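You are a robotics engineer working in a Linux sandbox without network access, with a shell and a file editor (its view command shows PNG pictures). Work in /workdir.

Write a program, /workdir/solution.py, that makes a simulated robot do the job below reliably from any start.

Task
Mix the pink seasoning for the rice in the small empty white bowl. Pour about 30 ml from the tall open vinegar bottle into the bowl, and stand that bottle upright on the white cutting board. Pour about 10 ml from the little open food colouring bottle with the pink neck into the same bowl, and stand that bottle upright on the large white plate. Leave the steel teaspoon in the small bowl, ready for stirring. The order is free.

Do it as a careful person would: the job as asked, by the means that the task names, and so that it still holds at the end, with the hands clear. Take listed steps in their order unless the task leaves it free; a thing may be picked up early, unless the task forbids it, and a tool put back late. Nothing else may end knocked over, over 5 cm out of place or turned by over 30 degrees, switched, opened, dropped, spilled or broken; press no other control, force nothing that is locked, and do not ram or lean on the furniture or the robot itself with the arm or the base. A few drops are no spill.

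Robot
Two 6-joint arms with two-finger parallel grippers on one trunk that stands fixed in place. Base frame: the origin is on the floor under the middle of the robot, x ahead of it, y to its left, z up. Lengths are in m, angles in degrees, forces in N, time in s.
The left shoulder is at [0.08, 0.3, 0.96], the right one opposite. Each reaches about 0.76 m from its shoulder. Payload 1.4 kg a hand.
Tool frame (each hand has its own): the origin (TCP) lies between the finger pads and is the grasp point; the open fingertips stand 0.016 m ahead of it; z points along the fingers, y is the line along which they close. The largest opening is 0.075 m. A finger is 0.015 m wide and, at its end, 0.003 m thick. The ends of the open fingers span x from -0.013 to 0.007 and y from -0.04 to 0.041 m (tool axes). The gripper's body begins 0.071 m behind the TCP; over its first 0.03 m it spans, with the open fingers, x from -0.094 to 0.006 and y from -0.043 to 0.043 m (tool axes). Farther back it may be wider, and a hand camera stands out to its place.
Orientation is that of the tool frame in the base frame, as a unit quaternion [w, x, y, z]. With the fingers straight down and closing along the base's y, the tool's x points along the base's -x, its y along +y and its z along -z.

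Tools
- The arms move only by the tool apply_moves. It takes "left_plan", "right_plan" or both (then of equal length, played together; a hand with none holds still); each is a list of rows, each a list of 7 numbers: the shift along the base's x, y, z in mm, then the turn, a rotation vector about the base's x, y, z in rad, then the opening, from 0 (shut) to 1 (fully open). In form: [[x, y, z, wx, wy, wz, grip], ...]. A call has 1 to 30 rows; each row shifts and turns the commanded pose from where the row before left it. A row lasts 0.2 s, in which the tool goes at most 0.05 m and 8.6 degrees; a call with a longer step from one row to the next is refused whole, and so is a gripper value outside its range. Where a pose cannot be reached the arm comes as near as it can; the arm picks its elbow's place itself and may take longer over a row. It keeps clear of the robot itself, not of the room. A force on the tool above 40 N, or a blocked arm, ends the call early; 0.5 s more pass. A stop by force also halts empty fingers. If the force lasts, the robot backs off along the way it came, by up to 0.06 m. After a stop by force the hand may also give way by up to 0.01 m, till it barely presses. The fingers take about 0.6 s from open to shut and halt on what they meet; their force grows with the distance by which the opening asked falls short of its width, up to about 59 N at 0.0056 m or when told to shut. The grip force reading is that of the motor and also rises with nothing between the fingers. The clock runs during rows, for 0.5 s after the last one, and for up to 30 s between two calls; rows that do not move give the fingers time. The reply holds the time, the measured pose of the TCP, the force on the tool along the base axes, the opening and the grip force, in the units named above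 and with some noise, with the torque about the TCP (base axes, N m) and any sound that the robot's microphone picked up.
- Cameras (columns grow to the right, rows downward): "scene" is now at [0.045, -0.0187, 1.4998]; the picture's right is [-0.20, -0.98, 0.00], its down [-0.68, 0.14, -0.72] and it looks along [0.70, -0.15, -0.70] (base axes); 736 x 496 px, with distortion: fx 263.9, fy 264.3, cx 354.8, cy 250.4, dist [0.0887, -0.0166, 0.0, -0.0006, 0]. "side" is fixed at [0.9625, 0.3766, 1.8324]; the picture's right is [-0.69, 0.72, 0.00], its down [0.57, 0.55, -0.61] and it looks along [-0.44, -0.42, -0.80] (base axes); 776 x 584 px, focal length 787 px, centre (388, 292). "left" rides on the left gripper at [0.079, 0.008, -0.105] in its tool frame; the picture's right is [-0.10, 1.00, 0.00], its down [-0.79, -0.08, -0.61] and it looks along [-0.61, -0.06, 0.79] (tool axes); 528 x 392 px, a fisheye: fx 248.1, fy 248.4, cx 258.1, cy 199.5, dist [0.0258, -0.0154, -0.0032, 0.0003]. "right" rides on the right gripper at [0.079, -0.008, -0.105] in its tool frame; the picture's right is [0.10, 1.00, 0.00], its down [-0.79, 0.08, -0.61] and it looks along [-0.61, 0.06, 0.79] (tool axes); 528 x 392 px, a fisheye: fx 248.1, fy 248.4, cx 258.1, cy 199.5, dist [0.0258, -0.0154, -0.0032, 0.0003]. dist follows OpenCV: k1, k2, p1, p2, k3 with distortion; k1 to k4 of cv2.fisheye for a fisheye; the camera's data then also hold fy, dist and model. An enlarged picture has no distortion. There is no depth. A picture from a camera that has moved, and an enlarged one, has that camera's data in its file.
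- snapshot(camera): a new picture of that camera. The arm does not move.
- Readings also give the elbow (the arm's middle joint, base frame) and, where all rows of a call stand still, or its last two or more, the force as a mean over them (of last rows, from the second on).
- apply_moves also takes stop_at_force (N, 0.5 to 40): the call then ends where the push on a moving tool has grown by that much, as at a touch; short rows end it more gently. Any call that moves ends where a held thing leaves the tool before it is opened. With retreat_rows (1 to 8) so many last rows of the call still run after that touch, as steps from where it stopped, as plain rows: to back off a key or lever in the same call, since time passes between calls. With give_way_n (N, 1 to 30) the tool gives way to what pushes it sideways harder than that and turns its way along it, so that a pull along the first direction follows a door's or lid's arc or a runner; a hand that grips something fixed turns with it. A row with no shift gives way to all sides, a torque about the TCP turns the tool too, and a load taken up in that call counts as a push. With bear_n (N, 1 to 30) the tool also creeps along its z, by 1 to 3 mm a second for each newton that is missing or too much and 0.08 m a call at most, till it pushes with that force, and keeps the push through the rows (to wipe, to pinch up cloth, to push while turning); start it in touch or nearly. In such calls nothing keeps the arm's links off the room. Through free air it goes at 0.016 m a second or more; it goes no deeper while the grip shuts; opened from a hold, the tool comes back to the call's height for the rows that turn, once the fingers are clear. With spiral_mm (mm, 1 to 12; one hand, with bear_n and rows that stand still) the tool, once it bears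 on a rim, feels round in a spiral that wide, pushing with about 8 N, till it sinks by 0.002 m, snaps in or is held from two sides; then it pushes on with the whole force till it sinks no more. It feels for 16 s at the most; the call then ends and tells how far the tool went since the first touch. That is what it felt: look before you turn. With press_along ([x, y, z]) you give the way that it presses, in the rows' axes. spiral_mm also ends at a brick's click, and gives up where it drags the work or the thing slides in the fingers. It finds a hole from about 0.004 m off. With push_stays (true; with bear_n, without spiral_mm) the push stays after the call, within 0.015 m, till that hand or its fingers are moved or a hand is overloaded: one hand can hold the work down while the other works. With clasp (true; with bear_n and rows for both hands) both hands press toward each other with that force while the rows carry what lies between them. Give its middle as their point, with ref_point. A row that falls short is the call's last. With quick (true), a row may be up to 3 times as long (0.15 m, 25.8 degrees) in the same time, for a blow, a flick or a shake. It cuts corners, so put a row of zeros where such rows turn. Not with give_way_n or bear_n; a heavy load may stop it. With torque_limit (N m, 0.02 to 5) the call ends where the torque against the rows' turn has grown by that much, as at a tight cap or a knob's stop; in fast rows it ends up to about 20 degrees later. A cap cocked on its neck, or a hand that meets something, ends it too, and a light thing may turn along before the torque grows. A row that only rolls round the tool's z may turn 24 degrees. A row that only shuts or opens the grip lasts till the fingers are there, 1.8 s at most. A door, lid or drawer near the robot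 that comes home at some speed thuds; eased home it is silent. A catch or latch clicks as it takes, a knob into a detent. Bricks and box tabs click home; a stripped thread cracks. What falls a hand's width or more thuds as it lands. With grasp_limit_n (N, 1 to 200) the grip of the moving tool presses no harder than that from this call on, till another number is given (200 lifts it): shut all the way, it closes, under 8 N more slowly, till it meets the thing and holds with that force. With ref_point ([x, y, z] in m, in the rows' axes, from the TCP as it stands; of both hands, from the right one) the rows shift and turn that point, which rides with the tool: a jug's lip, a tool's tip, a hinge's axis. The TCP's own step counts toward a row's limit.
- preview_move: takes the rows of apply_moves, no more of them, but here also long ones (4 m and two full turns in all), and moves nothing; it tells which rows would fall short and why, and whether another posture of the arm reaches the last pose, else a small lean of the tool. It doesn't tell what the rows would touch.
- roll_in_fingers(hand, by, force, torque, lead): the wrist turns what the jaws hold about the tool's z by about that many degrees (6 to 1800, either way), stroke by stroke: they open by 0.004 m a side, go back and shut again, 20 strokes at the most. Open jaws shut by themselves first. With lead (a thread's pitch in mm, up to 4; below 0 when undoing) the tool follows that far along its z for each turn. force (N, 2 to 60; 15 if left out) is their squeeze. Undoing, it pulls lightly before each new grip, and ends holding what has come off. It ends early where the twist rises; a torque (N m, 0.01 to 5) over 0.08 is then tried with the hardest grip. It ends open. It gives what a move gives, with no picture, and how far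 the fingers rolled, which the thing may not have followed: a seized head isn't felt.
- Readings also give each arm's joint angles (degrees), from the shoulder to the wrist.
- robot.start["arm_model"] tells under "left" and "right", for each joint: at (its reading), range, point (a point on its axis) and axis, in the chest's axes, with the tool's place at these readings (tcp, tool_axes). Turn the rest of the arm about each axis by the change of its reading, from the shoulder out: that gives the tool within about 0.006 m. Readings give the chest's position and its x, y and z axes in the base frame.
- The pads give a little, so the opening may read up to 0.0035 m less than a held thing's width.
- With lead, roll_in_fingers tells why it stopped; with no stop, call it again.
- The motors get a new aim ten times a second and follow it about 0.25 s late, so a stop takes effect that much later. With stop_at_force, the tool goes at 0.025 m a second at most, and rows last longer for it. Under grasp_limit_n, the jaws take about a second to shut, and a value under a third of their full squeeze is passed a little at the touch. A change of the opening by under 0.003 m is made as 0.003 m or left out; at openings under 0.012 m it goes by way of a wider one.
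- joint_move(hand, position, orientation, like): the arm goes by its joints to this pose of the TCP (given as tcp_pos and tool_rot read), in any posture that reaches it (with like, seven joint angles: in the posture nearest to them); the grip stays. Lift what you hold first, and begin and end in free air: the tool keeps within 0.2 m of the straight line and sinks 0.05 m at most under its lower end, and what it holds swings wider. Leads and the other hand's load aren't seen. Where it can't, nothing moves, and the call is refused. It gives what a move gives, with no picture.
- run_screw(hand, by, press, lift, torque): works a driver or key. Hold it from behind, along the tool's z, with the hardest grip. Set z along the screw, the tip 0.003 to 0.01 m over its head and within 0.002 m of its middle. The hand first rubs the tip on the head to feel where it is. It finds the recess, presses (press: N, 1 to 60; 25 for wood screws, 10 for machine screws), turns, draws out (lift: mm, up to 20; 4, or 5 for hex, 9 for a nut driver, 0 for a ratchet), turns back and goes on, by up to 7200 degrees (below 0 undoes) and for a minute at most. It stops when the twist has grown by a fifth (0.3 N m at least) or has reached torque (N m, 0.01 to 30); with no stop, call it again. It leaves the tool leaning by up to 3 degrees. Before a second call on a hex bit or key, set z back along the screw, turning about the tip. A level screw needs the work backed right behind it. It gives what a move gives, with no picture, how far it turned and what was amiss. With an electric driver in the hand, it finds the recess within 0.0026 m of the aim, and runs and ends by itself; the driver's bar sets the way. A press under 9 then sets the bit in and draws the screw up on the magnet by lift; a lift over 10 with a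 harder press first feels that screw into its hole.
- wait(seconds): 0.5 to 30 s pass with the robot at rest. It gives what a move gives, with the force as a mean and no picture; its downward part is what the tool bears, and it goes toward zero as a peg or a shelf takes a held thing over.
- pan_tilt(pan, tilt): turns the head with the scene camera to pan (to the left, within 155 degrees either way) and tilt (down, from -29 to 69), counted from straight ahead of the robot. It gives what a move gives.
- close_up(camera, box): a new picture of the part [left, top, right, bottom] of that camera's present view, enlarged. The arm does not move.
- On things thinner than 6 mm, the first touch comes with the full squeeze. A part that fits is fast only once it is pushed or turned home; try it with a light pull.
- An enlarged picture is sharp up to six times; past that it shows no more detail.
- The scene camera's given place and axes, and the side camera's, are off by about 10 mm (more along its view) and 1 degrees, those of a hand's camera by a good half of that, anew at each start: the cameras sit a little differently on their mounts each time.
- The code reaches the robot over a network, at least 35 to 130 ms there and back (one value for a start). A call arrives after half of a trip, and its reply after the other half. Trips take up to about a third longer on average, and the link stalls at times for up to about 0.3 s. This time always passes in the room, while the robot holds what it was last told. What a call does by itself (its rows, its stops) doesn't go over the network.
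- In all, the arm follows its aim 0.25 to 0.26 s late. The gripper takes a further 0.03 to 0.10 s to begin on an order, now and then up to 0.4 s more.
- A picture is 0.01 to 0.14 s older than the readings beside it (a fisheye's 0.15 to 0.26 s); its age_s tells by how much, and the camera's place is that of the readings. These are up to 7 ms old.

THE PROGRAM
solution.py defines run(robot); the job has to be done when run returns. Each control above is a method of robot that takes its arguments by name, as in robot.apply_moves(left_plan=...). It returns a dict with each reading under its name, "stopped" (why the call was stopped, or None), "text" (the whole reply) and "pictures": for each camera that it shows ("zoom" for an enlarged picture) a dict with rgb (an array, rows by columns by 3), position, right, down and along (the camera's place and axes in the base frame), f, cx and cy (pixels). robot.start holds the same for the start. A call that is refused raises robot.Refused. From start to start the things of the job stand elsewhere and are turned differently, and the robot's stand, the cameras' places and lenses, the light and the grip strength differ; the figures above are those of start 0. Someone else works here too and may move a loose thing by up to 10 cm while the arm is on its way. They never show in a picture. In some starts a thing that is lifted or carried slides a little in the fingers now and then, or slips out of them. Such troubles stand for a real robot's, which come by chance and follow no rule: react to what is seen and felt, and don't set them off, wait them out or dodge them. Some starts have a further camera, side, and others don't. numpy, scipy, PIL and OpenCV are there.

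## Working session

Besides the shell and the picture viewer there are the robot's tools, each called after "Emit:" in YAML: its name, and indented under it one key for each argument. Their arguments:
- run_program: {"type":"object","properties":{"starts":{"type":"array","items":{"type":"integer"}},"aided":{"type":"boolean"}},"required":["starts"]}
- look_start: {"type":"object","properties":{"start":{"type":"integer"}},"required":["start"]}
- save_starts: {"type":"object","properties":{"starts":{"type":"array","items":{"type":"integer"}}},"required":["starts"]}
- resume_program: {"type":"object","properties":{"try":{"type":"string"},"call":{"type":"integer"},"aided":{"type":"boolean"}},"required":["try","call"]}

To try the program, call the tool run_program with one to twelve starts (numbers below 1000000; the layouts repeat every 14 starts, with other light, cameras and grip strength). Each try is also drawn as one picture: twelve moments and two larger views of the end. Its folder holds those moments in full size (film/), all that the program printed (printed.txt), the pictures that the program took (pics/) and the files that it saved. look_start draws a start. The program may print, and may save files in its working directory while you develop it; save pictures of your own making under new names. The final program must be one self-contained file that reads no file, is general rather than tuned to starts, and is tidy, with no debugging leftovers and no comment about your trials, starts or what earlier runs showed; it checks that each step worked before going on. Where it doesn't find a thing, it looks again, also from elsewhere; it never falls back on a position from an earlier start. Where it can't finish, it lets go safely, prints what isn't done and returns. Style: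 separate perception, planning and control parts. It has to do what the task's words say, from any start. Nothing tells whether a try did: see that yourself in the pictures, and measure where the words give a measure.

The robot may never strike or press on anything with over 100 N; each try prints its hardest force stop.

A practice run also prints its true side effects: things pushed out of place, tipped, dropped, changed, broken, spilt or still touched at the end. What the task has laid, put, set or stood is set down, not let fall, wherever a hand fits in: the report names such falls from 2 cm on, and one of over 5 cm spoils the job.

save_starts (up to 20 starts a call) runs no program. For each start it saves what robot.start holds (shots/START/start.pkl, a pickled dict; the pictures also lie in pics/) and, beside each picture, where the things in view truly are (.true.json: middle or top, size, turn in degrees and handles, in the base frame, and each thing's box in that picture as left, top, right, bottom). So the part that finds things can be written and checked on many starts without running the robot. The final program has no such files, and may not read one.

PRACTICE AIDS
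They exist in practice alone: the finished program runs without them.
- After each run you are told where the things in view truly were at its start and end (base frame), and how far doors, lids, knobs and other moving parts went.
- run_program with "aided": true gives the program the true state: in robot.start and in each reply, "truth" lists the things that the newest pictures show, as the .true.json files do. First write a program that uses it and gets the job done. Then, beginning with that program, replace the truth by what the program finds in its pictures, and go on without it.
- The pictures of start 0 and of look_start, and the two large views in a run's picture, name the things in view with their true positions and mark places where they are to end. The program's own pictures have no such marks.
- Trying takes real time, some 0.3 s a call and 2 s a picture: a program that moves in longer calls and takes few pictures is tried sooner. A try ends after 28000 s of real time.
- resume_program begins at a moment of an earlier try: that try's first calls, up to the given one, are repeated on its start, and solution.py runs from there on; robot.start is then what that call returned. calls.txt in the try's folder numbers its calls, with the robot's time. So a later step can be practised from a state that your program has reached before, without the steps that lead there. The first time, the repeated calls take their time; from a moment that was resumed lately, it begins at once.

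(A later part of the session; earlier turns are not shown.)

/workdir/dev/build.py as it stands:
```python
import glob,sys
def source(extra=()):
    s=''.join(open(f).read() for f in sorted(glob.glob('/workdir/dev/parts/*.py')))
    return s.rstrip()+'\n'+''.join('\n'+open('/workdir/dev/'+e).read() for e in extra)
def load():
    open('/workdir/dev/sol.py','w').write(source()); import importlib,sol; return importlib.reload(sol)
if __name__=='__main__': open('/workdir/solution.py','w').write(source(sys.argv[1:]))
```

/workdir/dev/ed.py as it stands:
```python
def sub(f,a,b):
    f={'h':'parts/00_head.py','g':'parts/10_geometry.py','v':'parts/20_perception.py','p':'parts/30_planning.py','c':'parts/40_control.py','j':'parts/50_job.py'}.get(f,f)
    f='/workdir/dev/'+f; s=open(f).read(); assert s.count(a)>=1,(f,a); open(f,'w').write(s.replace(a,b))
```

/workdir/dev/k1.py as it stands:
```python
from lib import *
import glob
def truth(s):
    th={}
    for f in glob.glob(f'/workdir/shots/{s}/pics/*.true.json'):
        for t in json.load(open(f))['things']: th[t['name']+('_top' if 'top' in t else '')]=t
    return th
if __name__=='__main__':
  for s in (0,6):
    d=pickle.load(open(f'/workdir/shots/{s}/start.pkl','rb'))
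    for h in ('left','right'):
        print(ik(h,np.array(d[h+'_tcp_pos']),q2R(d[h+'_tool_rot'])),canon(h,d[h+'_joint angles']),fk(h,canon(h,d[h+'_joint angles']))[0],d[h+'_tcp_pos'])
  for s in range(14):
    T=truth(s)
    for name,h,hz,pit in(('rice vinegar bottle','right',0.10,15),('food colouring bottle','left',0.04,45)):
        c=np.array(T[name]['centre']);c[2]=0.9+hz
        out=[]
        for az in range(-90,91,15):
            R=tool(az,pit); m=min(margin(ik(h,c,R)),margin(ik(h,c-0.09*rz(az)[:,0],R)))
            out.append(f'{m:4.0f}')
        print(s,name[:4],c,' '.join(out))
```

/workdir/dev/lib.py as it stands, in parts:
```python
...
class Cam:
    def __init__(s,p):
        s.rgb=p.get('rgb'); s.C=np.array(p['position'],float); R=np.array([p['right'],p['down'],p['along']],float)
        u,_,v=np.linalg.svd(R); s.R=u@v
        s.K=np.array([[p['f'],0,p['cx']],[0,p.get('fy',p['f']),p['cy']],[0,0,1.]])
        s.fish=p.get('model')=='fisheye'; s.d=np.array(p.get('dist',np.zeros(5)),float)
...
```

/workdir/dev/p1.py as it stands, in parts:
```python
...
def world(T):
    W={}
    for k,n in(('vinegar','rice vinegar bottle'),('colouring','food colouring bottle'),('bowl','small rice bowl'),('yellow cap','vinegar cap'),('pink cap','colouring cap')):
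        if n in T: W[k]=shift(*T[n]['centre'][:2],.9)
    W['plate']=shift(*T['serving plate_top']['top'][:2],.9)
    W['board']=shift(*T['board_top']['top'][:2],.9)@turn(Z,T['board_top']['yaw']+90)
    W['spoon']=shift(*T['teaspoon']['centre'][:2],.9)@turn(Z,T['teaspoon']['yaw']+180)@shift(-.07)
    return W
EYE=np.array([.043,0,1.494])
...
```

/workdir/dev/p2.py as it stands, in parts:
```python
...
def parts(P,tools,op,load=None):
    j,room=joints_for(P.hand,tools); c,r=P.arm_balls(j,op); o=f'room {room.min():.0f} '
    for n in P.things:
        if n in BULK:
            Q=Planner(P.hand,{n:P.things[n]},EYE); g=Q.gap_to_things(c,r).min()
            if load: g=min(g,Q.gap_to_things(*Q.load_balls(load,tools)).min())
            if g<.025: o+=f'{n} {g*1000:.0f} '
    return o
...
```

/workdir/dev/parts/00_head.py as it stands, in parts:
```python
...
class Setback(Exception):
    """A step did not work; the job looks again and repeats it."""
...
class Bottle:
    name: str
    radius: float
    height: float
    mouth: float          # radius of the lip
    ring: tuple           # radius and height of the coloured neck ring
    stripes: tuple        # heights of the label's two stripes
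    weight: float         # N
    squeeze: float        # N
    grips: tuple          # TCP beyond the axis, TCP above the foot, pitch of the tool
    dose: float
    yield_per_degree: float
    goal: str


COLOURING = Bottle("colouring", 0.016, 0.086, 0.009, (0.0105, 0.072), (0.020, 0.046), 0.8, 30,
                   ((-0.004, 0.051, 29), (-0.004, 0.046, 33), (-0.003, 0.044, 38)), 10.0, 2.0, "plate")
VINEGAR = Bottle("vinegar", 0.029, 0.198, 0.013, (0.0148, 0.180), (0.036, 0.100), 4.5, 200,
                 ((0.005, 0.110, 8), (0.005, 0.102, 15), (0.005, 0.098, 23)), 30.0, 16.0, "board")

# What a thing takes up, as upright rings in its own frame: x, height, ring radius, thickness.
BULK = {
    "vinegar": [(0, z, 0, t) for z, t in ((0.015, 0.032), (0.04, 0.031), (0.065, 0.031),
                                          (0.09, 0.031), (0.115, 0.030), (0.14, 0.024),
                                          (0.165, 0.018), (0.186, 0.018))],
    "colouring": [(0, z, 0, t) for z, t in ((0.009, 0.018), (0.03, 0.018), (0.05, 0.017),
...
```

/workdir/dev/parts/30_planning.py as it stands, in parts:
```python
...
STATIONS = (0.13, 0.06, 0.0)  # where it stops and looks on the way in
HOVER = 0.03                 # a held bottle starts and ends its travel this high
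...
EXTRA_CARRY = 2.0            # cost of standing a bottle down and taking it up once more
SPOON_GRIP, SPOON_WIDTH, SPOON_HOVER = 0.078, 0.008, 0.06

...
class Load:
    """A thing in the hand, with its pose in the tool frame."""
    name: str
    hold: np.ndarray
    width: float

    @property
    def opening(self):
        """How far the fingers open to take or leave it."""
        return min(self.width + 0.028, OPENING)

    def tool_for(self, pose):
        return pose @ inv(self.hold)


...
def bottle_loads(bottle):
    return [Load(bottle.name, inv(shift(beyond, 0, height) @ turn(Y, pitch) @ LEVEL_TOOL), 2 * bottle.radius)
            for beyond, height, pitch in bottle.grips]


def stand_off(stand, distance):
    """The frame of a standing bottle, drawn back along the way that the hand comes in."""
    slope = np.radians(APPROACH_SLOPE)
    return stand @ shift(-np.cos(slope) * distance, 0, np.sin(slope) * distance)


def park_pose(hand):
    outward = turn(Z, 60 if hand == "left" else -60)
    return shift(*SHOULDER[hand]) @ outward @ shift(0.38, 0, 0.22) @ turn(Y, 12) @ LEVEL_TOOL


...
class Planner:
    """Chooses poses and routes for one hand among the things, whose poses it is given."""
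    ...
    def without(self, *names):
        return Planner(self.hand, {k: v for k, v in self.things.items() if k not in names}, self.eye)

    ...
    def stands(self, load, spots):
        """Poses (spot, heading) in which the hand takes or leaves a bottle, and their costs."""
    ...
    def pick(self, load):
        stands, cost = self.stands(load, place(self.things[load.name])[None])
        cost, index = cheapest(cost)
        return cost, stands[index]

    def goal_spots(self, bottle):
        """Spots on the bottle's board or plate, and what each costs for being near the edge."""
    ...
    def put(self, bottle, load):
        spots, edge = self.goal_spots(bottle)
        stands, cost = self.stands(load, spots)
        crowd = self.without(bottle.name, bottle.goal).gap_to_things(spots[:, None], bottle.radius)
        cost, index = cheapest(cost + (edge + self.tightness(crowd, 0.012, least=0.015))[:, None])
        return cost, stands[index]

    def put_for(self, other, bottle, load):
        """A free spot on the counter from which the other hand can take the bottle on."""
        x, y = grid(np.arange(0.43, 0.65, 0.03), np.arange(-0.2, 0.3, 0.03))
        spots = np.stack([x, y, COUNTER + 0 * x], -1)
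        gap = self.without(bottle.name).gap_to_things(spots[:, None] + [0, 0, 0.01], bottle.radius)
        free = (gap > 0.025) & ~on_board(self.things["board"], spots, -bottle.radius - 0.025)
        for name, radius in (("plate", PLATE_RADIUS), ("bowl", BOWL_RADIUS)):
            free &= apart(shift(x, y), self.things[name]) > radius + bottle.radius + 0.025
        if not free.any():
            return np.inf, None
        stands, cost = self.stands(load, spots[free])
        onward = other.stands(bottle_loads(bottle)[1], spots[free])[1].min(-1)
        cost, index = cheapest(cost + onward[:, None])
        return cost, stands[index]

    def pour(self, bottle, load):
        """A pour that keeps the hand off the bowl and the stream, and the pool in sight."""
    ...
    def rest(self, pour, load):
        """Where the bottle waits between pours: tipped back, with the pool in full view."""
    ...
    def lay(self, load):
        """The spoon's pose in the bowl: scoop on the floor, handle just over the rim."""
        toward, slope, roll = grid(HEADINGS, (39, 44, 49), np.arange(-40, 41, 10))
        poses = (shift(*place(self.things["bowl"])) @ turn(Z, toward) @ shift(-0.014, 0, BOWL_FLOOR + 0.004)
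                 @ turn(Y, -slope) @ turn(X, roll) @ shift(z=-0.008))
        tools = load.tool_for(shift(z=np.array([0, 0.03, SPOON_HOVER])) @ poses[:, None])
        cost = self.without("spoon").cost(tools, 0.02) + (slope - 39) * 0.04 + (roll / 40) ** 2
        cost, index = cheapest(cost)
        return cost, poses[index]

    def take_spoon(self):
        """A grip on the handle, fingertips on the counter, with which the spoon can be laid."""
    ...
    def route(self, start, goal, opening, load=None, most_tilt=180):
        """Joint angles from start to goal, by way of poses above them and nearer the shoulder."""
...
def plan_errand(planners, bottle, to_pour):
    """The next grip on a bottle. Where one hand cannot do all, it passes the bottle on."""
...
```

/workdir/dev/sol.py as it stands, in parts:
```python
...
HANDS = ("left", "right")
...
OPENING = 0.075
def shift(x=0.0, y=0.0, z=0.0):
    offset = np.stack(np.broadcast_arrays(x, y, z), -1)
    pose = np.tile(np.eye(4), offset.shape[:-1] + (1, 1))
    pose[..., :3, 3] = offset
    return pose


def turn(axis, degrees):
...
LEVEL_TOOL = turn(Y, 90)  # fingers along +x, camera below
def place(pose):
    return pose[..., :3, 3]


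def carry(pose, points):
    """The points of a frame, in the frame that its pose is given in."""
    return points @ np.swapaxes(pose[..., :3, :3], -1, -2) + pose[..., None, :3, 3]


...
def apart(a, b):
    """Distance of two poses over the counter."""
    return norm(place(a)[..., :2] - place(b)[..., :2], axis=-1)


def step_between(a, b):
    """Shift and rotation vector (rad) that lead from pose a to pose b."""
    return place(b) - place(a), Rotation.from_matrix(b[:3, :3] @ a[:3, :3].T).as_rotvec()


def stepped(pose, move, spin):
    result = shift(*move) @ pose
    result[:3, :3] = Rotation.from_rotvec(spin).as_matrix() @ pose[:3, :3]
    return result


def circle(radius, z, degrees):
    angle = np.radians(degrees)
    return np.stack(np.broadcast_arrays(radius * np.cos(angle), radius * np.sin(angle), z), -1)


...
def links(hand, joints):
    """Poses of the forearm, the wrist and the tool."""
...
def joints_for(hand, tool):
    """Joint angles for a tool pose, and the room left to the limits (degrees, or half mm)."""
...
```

```bash
cd /workdir/dev; cat > p3.py <<'E'
from p2 import *
W=world(truth(0)); B=COLOURING
for h,azs in(('left',np.arange(-75,-20,7.5)),('right',np.arange(22.5,80,7.5))):
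  p=Planner(h,W,EYE).without(B.name)
  for L in bottle_loads(B)[::2]:
    for az in azs:
        st=W[B.name]@turn(Z,az); print(h,az,' / '.join(parts(p,L.tool_for(stand_off(st,d))[None],L.opening) for d in(0,.03,.06,.13)))
E
python3 p3.py
```

```text
left -75.0 room -2 bowl 5 plate -1  / room 2 bowl 14 plate 6  / room 5 bowl 24  / room 7 
left -67.5 room 7 bowl 5 plate 5  / room 12 bowl 12 plate 6  / room 17 bowl 19 plate 25  / room 24 
left -60.0 room 14 bowl 3 plate 15  / room 21 bowl 10 plate 11  / room 26 bowl 15 plate 22  / room 37 
left -52.5 room 19 bowl 2  / room 27 bowl 8 plate 23  / room 34 bowl 13  / room 48 
left -45.0 room 23 bowl 3  / room 31 bowl 7  / room 39 bowl 12  / room 55 
left -37.5 room 25 bowl 4  / room 34 bowl 7  / room 43 bowl 11  / room 59 
left -30.0 room 25 bowl 0  / room 35 bowl 8  / room 43 bowl 11  / room 61 
left -22.5 room 24 bowl -15  / room 33 bowl 1  / room 42 bowl 12  / room 58 
left -75.0 room -15 bowl -16 plate -2  / room -11 bowl -4 plate 15  / room -8 bowl 8  / room -5 
left -67.5 room -7 bowl -8 plate 9  / room -2 bowl 6 plate 20  / room 3 bowl 14  / room 10 
left -60.0 room -1 bowl 0 plate 22  / room 5 bowl 6  / room 11 bowl 9  / room 22 
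left -52.5 room 3 bowl 2  / room 11 bowl 4  / room 18 bowl 6  / room 32 
left -45.0 room 7 bowl 3  / room 15 bowl 3  / room 23 bowl 4  / room 38 
left -37.5 room 9 bowl 4  / room 18 bowl 3  / room 26 bowl 3  / room 42 
left -30.0 room 9 bowl -2  / room 18 bowl 4  / room 27 bowl 3  / room 43 
left -22.5 room 8 bowl -18  / room 17 bowl -0  / room 25 bowl 5  / room 41 
right 22.5 room 43 bowl -19  / room 52 bowl -4  / room 60 bowl 13  / room 71 
right 30.0 room 43 bowl -6  / room 51 bowl 8  / room 59 bowl 11  / room 72 
right 37.5 room 41 bowl 4  / room 49 bowl 7  / room 57 bowl 11  / room 70 
right 45.0 room 37 bowl 3  / room 45 bowl 7  / room 52 bowl 11  / room 61 
right 52.5 room 32 bowl 2 spoon 21  / room 39 bowl 8 spoon 16  / room 44 bowl 12  / room 52 
right 60.0 room 25 bowl 3 spoon 22  / room 30 bowl 9 spoon 18  / room 35 bowl 14  / room 41 vinegar 23 
right 67.5 room 17 bowl 4  / room 20 vinegar 16 bowl 11  / room 23 vinegar 15 bowl 17  / room 25 vinegar 4 
right 75.0 room 7 vinegar 15 bowl 7  / room 8 vinegar 2 bowl 13  / room 9 vinegar -4 bowl 22  / room 6 vinegar -8 
right 22.5 room 26 bowl -23  / room 35 bowl -5  / room 43 bowl 5  / room 58 
right 30.0 room 26 bowl -8  / room 35 bowl 5  / room 43 bowl 4  / room 58 
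right 37.5 room 24 bowl 4  / room 33 bowl 4  / room 40 bowl 3  / room 54 
right 45.0 room 21 bowl 4  / room 29 bowl 3  / room 36 bowl 4  / room 48 
right 52.5 room 17 bowl 3  / room 23 bowl 4  / room 29 bowl 5  / room 39 
right 60.0 room 11 bowl 2  / room 16 bowl 5  / room 20 bowl 7  / room 27 vinegar 23 
right 67.5 room 4 bowl 3  / room 7 bowl 8  / room 10 vinegar 25 bowl 12  / room 13 vinegar 7 
right 75.0 room -5 vinegar 20 bowl -4  / room -3 vinegar 12 bowl 5  / room -2 vinegar 10 bowl 13  / room -4 vinegar -3 
```

```bash
cd /workdir/dev; python3 - <<'E'
from ed import sub
sub('h',"grips: tuple          # TCP beyond the axis, TCP above the foot, pitch of the tool","grips: tuple          # TCP beyond the axis, TCP above the foot, pitch of the tool, cost")
s=open('parts/00_head.py').read()
a=s.index('COLOURING = Bottle'); b=s.index('# What a thing takes up')
s=s[:a]+'''COLOURING = Bottle(
    "colouring", radius=0.016, height=0.086, mouth=0.009, ring=(0.0105, 0.072), stripes=(0.020, 0.046),
    weight=0.8, squeeze=40, dose=10.0, yield_per_degree=2.0, goal="plate",
    grips=((-0.003, 0.046, 33, 0), (-0.003, 0.044, 38, 0), (-0.004, 0.051, 29, 0.3), (-0.004, 0.057, 30, 1)))
VINEGAR = Bottle(
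    "vinegar", radius=0.029, height=0.198, mouth=0.013, ring=(0.0148, 0.180), stripes=(0.036, 0.100),
    weight=4.5, squeeze=200, dose=30.0, yield_per_degree=16.0, goal="board",
    grips=((0.005, 0.100, 15, 0), (0.005, 0.096, 23, 0), (0.005, 0.108, 8, 0.5)))

'''+s[b:]
open('parts/00_head.py','w').write(s)
sub('p','''    return [Load(bottle.name, inv(shift(beyond, 0, height) @ turn(Y, pitch) @ LEVEL_TOOL), 2 * bottle.radius)
            for beyond, height, pitch in bottle.grips]''','''    return [Load(bottle.name, inv(shift(beyond, 0, height) @ turn(Y, pitch) @ LEVEL_TOOL),
                 2 * bottle.radius, cost) for beyond, height, pitch, cost in bottle.grips]''')
sub('p','''    width: float

    @property''','''    width: float
    cost: float = 0.0

    @property''')
sub('p',"        return cost, stands[index]\n\n    def goal_spots","        return cost + load.cost, stands[index]\n\n    def goal_spots")
sub('p',"bottle_loads(bottle)[1]","bottle_loads(bottle)[0]")
sub('p',"0.078, 0.008, 0.06","0.095, 0.010, 0.06")
sub('p',"(39, 44, 49)","(40, 45, 50)")
sub('p',"(slope - 39)","(slope - 40)")
E
cat > parts/20_perception.py <<'E'
# ======================================================================================
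# Perception
# ======================================================================================

class View:
    """A picture with its camera: lens data, and the camera's pose (x right, y down, z ahead)."""

    def __init__(self, picture, pose=None):
        self.picture = picture
        self.rgb = np.asarray(picture["rgb"], np.float32)
        self.focal = np.array([picture["f"], picture.get("fy", picture["f"])], float)
        self.centre = np.array([picture["cx"], picture["cy"]], float)
        self.pose = self.given_pose(picture) if pose is None else pose

    @staticmethod
    def given_pose(picture):
        pose = shift(*picture["position"])
        axes = np.array([picture["right"], picture["down"], picture["along"]], float)
        pose[:3, :3] = Rotation.from_matrix(axes.T).as_matrix()
        return pose

    def pixels(self, points):
        local = (points - place(self.pose)) @ self.pose[:3, :3]
        aside, ahead = local[..., :2], local[..., 2:]
        k = self.picture.get("dist")
        if self.picture.get("model") == "fisheye":
            out = np.maximum(norm(aside, axis=-1, keepdims=True), 1e-9)
            angle = np.arctan2(out, ahead)
            flat = aside / out * angle * np.polyval([*k[::-1], 1], angle ** 2)
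        else:
            flat = aside / np.maximum(ahead, 1e-3)
            if k is not None:
                flat = flat * np.polyval([k[4], k[1], k[0], 1], (flat ** 2).sum(-1, keepdims=True))
        return flat * self.focal + self.centre

    def on_level(self, pixels, z):
        """Where the rays of an undistorted picture's pixels meet the level z."""
        flat = (pixels - self.centre) / self.focal
        rays = np.concatenate([flat, np.ones_like(flat[..., :1])], -1) @ self.pose[:3, :3].T
        return place(self.pose) + rays * (z - self.pose[2, 3]) / rays[..., 2:]

    def sample(self, image, points):
        """The values of an image of this view at the given points of the room."""
        pixels = self.pixels(points)
        return map_coordinates(image, (pixels[..., 1], pixels[..., 0]), order=1, mode="nearest")

    def box_round(self, points):
        """The box round these points, cut to the picture."""
        pixels = self.pixels(points).reshape(-1, 2)
        size = np.array(self.rgb.shape[1::-1])
        low = np.clip(pixels.min(0), 0, size - 24)
        return [int(value) for value in (*low, *np.clip(pixels.max(0), low + 24, size))]


def joined(views, focal=900.0):
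    """One picture from enlarged parts of the same camera's view."""
    corners = np.array([(np.array([(0, 0), view.rgb.shape[1::-1]]) - view.centre) / view.focal for view in views])
    low, high = corners[:, 0].min(0) * focal, corners[:, 1].max(0) * focal
    size = tuple(int(value) for value in high - low)
    total = np.zeros((*size[::-1], 4), np.float32)
    for view in views:
        scale = focal / view.focal
        matrix = np.c_[np.diag(scale), -low - view.centre * scale]
        inside = np.pad(np.ones(np.subtract(view.rgb.shape[:2], 2), np.float32), 1)
        weight = cv2.distanceTransform(inside.astype(np.uint8), cv2.DIST_L1, 3)[..., None]
        total += cv2.warpAffine(np.concatenate([view.rgb * weight, weight], -1), matrix, size)
    rgb = total[..., :3] / np.maximum(total[..., 3:], 1e-3)
    return View({"rgb": rgb, "f": focal, "cx": -low[0], "cy": -low[1]}, views[0].pose)


E
cat > parts/40_control.py <<'E'
# ======================================================================================
# Control
# ======================================================================================

ROW_TIME, ROW_SHIFT, ROW_TURN, MOST_ROWS = 0.2, 0.047, np.radians(8.0), 30
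JOINT_STIFFNESS = np.array([80, 80, 80, 12, 12, 12])  # N m / rad
BRISK, STEADY, GENTLE = (0.20, 36), (0.13, 24), (0.05, 10)  # m/s and degrees/s


class Link:
    """The robot's controls, and its latest readings."""

    def __init__(self, robot):
        self.robot, self.readings = robot, dict(robot.start)

    def call(self, name, **arguments):
        try:
            reply = getattr(self.robot, name)(**arguments)
        except self.robot.Refused as refusal:
            raise Setback(f"{name} was refused: {refusal}") from refusal
        self.readings.update(reply)
        return reply

    def wait(self, seconds):
        self.call("wait", seconds=seconds)

    def snapshot(self, camera):
        return self.call("snapshot", camera=camera)["pictures"][camera]

    def close_up(self, camera, box):
        return self.call("close_up", camera=camera, box=box)["pictures"]["zoom"]


def paced(way, pace):
    """One pose for each row along way(t), t from 0 to 1, starting and ending softly."""
    t = np.linspace(0, 1, 61)
    poses = way(t)
    steps = [step_between(a, b) for a, b in zip(poses, poses[1:])]
    seconds = np.cumsum([0] + [max(norm(move) / pace[0], np.degrees(norm(spin)) / pace[1], 1e-6)
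                               for move, spin in steps])
    ramp = min(0.6, seconds[-1])
    rows = int(np.ceil((seconds[-1] + ramp) / ROW_TIME))
    middle = (np.arange(rows) + 0.5) / rows * (seconds[-1] + ramp)
    done = np.cumsum(np.minimum(np.minimum(middle, middle[::-1]) / ramp, 1))
    return way(np.interp(done / done[-1] * seconds[-1], seconds, t))


def straight(start, goal):
    move, spin = step_between(start, goal)
    return lambda t: np.array([stepped(start, move * part, spin * part) for part in t])


class Arm:
    """Moves one hand. It makes up for the sag of the soft joints and for a skewed wrist reading."""

    def __init__(self, link, hand):
        self.link, self.hand = link, hand
        self.skew = np.eye(4)  # the true tool frame in the one that is read
        self.aim = self.command = self.reading()
        self.grip = min(self.width() / OPENING, 1.0)
        self.load, self.weight = None, 0.0

    def reading(self):
        w, x, y, z = self.link.readings[f"{self.hand}_tool_rot"]
        pose = shift(*self.link.readings[f"{self.hand}_tcp_pos"])
        pose[:3, :3] = Rotation.from_quat([x, y, z, w]).as_matrix()
        return pose

    def pose(self):
        return self.reading() @ self.skew

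    def width(self):
        return self.link.readings[f"{self.hand}_width"]

    def learn_upright(self, up):
        """Takes in which way is truly up, as seen in the tool frame."""
        believed = self.pose()[2, :3]
        change = stepped(np.eye(4), np.zeros(3), np.cross(up, believed))
        self.skew, self.aim = self.skew @ change, self.aim @ change

    def commands(self, poses, weights):
        """What to ask of the arm so that it comes to these poses under the load's weight."""
        poses = poses @ inv(self.skew)
        if not np.any(weights):
            return poses
        joints = joints_for(self.hand, poses)[0]
        nudged = links(self.hand, joints[:, None] + 0.01 * np.eye(7, 6))[2]
        levers = (nudged[:, :6, 2, 3] - nudged[:, 6:, 2, 3]) / np.radians(0.01)
        sag = np.degrees(levers * weights[:, None] / JOINT_STIFFNESS)
        return links(self.hand, joints + sag)[2] @ inv(nudged[:, 6]) @ poses

    def follow(self, poses, weight=None, **options):
        """Goes through the poses, one a row, while the weight borne changes to the one given."""
        weight = self.weight if weight is None else weight
        rows = []
        for command in self.commands(poses, np.linspace(self.weight, weight, len(poses) + 1)[1:]):
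            move, spin = step_between(self.command, command)
            parts = int(max(norm(move) / ROW_SHIFT, norm(spin) / ROW_TURN)) + 1
            rows += [[*(move * 1000 / parts).tolist(), *(spin / parts).tolist(), self.grip]] * parts
            self.command = command
        self.aim, self.weight = poses[-1], weight
        for first in range(0, len(rows), MOST_ROWS):
            plan = {f"{self.hand}_plan": rows[first:first + MOST_ROWS]}
            stopped = self.link.call("apply_moves", **plan, **options)["stopped"]
            if stopped:
                self.command, self.aim, self.weight = self.reading(), self.pose(), 0.0
                raise Setback(f"the {self.hand} arm stopped: {stopped}")

    def move(self, goal, pace=STEADY, **options):
        self.follow(paced(straight(self.aim, goal), pace), **options)

    def travel(self, corners, pace):
        def way(t):
            joints = [np.interp(t, np.linspace(0, 1, len(corners)), column) for column in corners.T]
            return links(self.hand, np.stack(joints, -1))[2]
        self.follow(paced(way, pace))

    def settle(self):
        """Takes out what friction leaves between the hand and its aim. For free air only."""
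        for _ in range(2):
            move, spin = step_between(self.aim, self.pose())
            if norm(move) < 0.003 and norm(spin) < np.radians(1):
                return
            self.command = stepped(self.command, 0.85 * move, 0.85 * spin)
            self.follow(np.array([self.aim] * 2))

    def set_fingers(self, width, **options):
        self.grip = float(np.clip(width / OPENING, 0, 1))
        self.follow(np.array([self.aim] * 2), **options)

    def bear(self, weight):
        self.follow(np.array([self.aim] * 4), weight=weight)

    def lower_to_touch(self, goal):
        """Sinks to the goal and on, until something holds the hand up. Tells whether it did."""
        self.move(shift(z=-0.004) @ goal, GENTLE)
        for _ in range(8):
            if self.pose()[2, 3] - self.aim[2, 3] > 0.011:
                return True
            self.follow(np.array([shift(z=-0.002) @ self.aim, shift(z=-0.004) @ self.aim]))
        return False


E
cat > ds.py <<'E'
# ---- dataset run (truth in place of perception) ----
import pickle
NAMES={'vinegar':'rice vinegar bottle','colouring':'food colouring bottle','bowl':'small rice bowl','yellow cap':'vinegar cap','pink cap':'colouring cap'}
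class DLink(Link):
    def __init__(s,robot):
        super().__init__(robot); s.T={}; s.log=[]; s.note(robot.start); s.tag=''
    def note(s,r):
        for t in r.get('truth',[]): s.T[t['name']+('_top' if 'top' in t else '')]=t
    def call(s,name,**a):
        r=super().call(name,**a); s.note(r)
        if r['pictures']: s.log.append(dict(name=name,tag=s.tag,args=a,state={k:v for k,v in s.readings.items() if k not in('pictures','text','arm_model','truth')},T=dict(s.T),pics=r['pictures']))
        return r
def world(T):
    W={k:shift(*T[n]['centre'][:2],round(T[n]['foot_top_z'][0],3) if k in('vinegar','colouring') else .9) for k,n in NAMES.items() if n in T}
    W['plate']=shift(*T['serving plate_top']['top'][:2],.9)
    W['board']=shift(*T['board_top']['top'][:2],.9)@turn(Z,T['board_top']['yaw']+90)
    W['spoon']=shift(*T['teaspoon']['centre'][:2],.9)@turn(Z,T['teaspoon']['yaw']+180)@shift(-.07)
    return W
def run(robot):
    L=DLink(robot); np.set_printoptions(precision=4,suppress=True)
    try: ds(L)
    finally: pickle.dump(L.log,open('log.pkl','wb'))
def ds(L):
    A={h:Arm(L,h) for h in HANDS}
    for a in A.values(): a.move(shift(z=.13)@a.aim,BRISK); a.travel(joints_for(a.hand,np.array([a.aim,park_pose(a.hand)]))[0],BRISK)
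    L.call('pan_tilt',pan=0,tilt=48); L.tag='wide'; wide=View(L.snapshot('scene')); eye=place(wide.pose)
    def survey(tag):
        L.tag=tag
        for y0,y1 in((.52,-.02),(.02,-.52)): L.close_up('scene',wide.box_round(np.array([(.31,y0,.9),(.31,y1,.9),(.96,y0,.9),(.96,y1,.9),(.82,y1,1.12)])))
    survey('survey')
    def P(h): return Planner(h,world(L.T),eye)
    HV={}
    def hand(a,tag,B=None,pose=None):
        L.tag=tag
        if B is None: HV[a.hand]=v=View(L.snapshot(a.hand)); v.pose=inv(a.reading())@v.pose; return
        pts=carry(inv(a.pose())@pose,circle(B.radius+.035,np.array([[-.02],[B.height+.02]]),np.arange(0,360,30)).reshape(-1,3))
        box=HV[a.hand].box_round(pts)
        L.close_up(a.hand,box) if box[3]-box[1]<260 else L.snapshot(a.hand)
        L.log[-1]['guess']=inv(a.pose())@pose; L.log[-1]['B']=B.name
    for a in A.values():
        a.set_fingers(OPENING); hand(a,'cal0')
        box=HV[a.hand].box_round(np.array([(x,y,z) for x in(.03,-.03) for y in(-.065,.065) for z in(-.01,.03)]))
        L.tag='cal1'; L.close_up(a.hand,box); a.set_fingers(.03); L.wait(.5); L.tag='cal2'; L.close_up(a.hand,box)
    def err(a):
        m,s=step_between(a.aim,a.pose()); return np.r_[m*1000,np.degrees(s)].round(1)
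    def go(a,goal,op,load=None): a.travel(P(a.hand).route(a.aim,goal,op,load,65),STEADY if load else BRISK)
    def true(B):
        t=L.T[NAMES[B.name]]; return t['centre'],t['tilt'],t['foot_top_z'][0]
    for B in(COLOURING,VINEGAR):
        for k in range(4):
            e=plan_errand({h:P(h) for h in HANDS},B,True); a=A[e.hand]; ld=e.load; st=e.stand; print(B.name,e.hand,e.cost,e.pours)
            a.set_fingers(ld.opening); go(a,ld.tool_for(stand_off(st,.13)),ld.opening); ok=True
            for d in STATIONS:
                a.move(ld.tool_for(stand_off(st,d)),STEADY if d else GENTLE); print(' st',err(a)); a.settle(); print(' settled',err(a))
                if d==.13: survey('at '+B.name)
                hand(a,f'station{d}',B,st)
                if apart(world(L.T)[B.name],st)>.008: print('MOVED at',d,true(B)); ok=False; break
            if ok:
                a.set_fingers(0,grasp_limit_n=B.squeeze); L.wait(.5); print(' grip',a.width(),true(B)); hand(a,'held',B,a.pose()@ld.hold)
                try:
                    a.bear(B.weight); a.move(shift(z=HOVER)@a.aim,GENTLE); print(' lifted',err(a),a.width(),true(B)); a.settle(); hand(a,'lifted',B,a.pose()@ld.hold); print(' lifted',err(a),a.width(),true(B))
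                    c,pr=P(a.hand).pour(B,ld); rest=P(a.hand).rest(pr,ld)
                    go(a,ld.tool_for(rest),ld.width,ld); a.settle(); hand(a,'rest',B,rest); print(' rest',err(a),a.width(),true(B),place(rest@shift(z=B.height/2)))
                    break
                except Setback as x: print('SETBACK',x,a.width(),true(B)); hand(a,'slipped',B,a.pose()@ld.hold); a.set_fingers(ld.opening,grasp_limit_n=200)
            a.move(ld.tool_for(stand_off(st,.13))); go(a,park_pose(a.hand),ld.opening); survey('survey')
        L.tag='pool'; L.close_up('scene',wide.box_round(place(pr.bowl)+circle(.085,np.array([[0],[.06]]),np.arange(0,360,30))))
        c,st=P(a.hand).put(B,ld); go(a,ld.tool_for(shift(z=HOVER)@st),ld.width,ld); a.settle(); survey('over '+B.goal); hand(a,'hover',B,a.pose()@ld.hold); print(' hover',err(a),true(B),place(st))
        t=a.lower_to_touch(ld.tool_for(st)); print(' touch',t,err(a),true(B))
        a.follow(paced(straight(a.aim,shift(z=a.pose()[2,3]-a.aim[2,3]-.004)@a.aim),(.015,10)),weight=0); print(' unloaded',err(a),true(B))
        a.set_fingers(ld.opening,grasp_limit_n=200); hand(a,'released',B,st); print(' released',err(a),true(B))
        a.move(stand_off(st,.13)@inv(st)@a.aim); go(a,park_pose(a.hand),ld.opening)
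        survey('survey')
    for k in range(3):
        c,ld,h=min(((*P(h).take_spoon(),h) for h in HANDS),key=lambda o:o[0]); a=A[h]; sp=world(L.T)['spoon']; tool=ld.tool_for(sp); print('spoon',h,c)
        a.set_fingers(ld.opening); go(a,shift(z=SPOON_HOVER)@tool,ld.opening); a.settle(); survey('at spoon'); hand(a,'spoon hover'); L.log[-1]['guess']=inv(a.pose())@sp
        if apart(world(L.T)['spoon'],sp)>.008: print('MOVED spoon'); go(a,park_pose(h),ld.opening); continue
        a.move(shift(z=.02)@tool); a.settle(); t=a.lower_to_touch(tool); print(' touch',t,err(a),place(a.pose())-place(tool))
        a.set_fingers(0,grasp_limit_n=200); L.wait(.5); hand(a,'spoon held'); L.log[-1]['guess']=ld.hold; print(' grip',a.width(),L.T['teaspoon'])
        try:
            a.move(shift(z=SPOON_HOVER)@tool,GENTLE); hand(a,'spoon lifted'); L.log[-1]['guess']=ld.hold; print(' lifted',a.width(),L.T['teaspoon'])
            c,po=P(h).lay(ld); go(a,shift(z=SPOON_HOVER)@ld.tool_for(po),ld.width,ld); a.settle(); survey('over bowl'); hand(a,'spoon over'); L.log[-1]['guess']=ld.hold
            print(' over',L.T['teaspoon'],place(shift(z=SPOON_HOVER)@po@shift(.07,0,.007)))
            break
        except Setback as x: print('SETBACK',x,a.width(),L.T['teaspoon']); a.set_fingers(ld.opening); a.move(shift(z=.04)@a.aim); go(a,park_pose(h),ld.opening); survey('survey')
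    a.move(shift(z=.02)@ld.tool_for(po)); a.settle(); a.move(shift(z=-.003)@ld.tool_for(po),GENTLE); hand(a,'spoon down'); print(' down',err(a),L.T['teaspoon'])
    a.set_fingers(.024); hand(a,'spoon free'); print(' free',L.T['teaspoon']); a.move(shift(z=SPOON_HOVER)@a.aim,GENTLE); go(a,park_pose(h),.024); survey('end'); L.log[-1]['guess']=po
    L.tag='endbowl'; L.close_up('scene',wide.box_round(place(pr.bowl)+circle(.12,np.array([[0],[.08]]),np.arange(0,360,30)))); L.log[-1]['guess']=po
    print(L.T['teaspoon'],L.T['small rice bowl'])
E
python3 build.py ds.py; cat > fake.py <<'E'
# crude offline stand-in for the robot, to catch coding errors
import sys,pickle,numpy as np; sys.path.insert(0,'/workdir')
from k1 import truth
from scipy.spatial.transform import Rotation as Rot
class Fake:
    class Refused(Exception): pass
    def __init__(s,n):
        s.start=pickle.load(open(f'/workdir/shots/{n}/start.pkl','rb')); s.start['truth']=list(truth(n).values()); s.r=dict(s.start); s.t=0; s.n=0
    def rep(s,p={}): s.n+=1; return dict(s.r,pictures=p,stopped=None,text='')
    def apply_moves(s,left_plan=None,right_plan=None,**k):
        for h,P in(('left',left_plan),('right',right_plan)):
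            for r in P or []:
                assert np.linalg.norm(r[:3])<=50 and np.linalg.norm(r[3:6])<=.15 and 0<=r[6]<=1 and len(P)<=30
                s.r[h+'_tcp_pos']=list(np.add(s.r[h+'_tcp_pos'],np.array(r[:3])/1000)); q=np.roll(s.r[h+'_tool_rot'],-1)
                s.r[h+'_tool_rot']=list(np.roll((Rot.from_rotvec(r[3:6])*Rot.from_quat(q)).as_quat(),1)); s.r[h+'_width']=r[6]*.075; s.t+=.2
        s.t+=.6; return s.rep()
    def wait(s,seconds): s.t+=seconds; return s.rep()
    def pan_tilt(s,**k): return s.rep()
    def snapshot(s,camera): return s.rep({camera:s.start['pictures'][camera]})
    def close_up(s,camera,box): return s.rep({'zoom':s.start['pictures'][camera]})
if __name__=='__main__':
    import solution,os; os.chdir('/tmp'); f=Fake(int(sys.argv[1])); solution.run(f); print(f.t,f.n)
E
python3 fake.py 2 | tail -5 | cut -c1-200
```

```text
 over {'name': 'teaspoon', 'centre': [0.372, 0.066, 0.907], 'size': [0.14, 0.029, 0.014], 'yaw': -75.0, 'tilt': 0, 'foot_top_z': [0.9, 0.914], 'handles': [[0.367, 0.085, 0.907]], 'box': [27, 258, 111,
 down [-0.1 -0.  -1.3 -0.1  0.2 -0. ] {'name': 'teaspoon', 'centre': [0.372, 0.066, 0.907], 'size': [0.14, 0.029, 0.014], 'yaw': -75.0, 'tilt': 0, 'foot_top_z': [0.9, 0.914], 'handles': [[0.367, 0.085
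 free {'name': 'teaspoon', 'centre': [0.372, 0.066, 0.907], 'size': [0.14, 0.029, 0.014], 'yaw': -75.0, 'tilt': 0, 'foot_top_z': [0.9, 0.914], 'handles': [[0.367, 0.085, 0.907]], 'box': [27, 258, 111,
{'name': 'teaspoon', 'centre': [0.372, 0.066, 0.907], 'size': [0.14, 0.029, 0.014], 'yaw': -75.0, 'tilt': 0, 'foot_top_z': [0.9, 0.914], 'handles': [[0.367, 0.085, 0.907]], 'box': [27, 258, 111, 308]}
161.29999999999936 143
```

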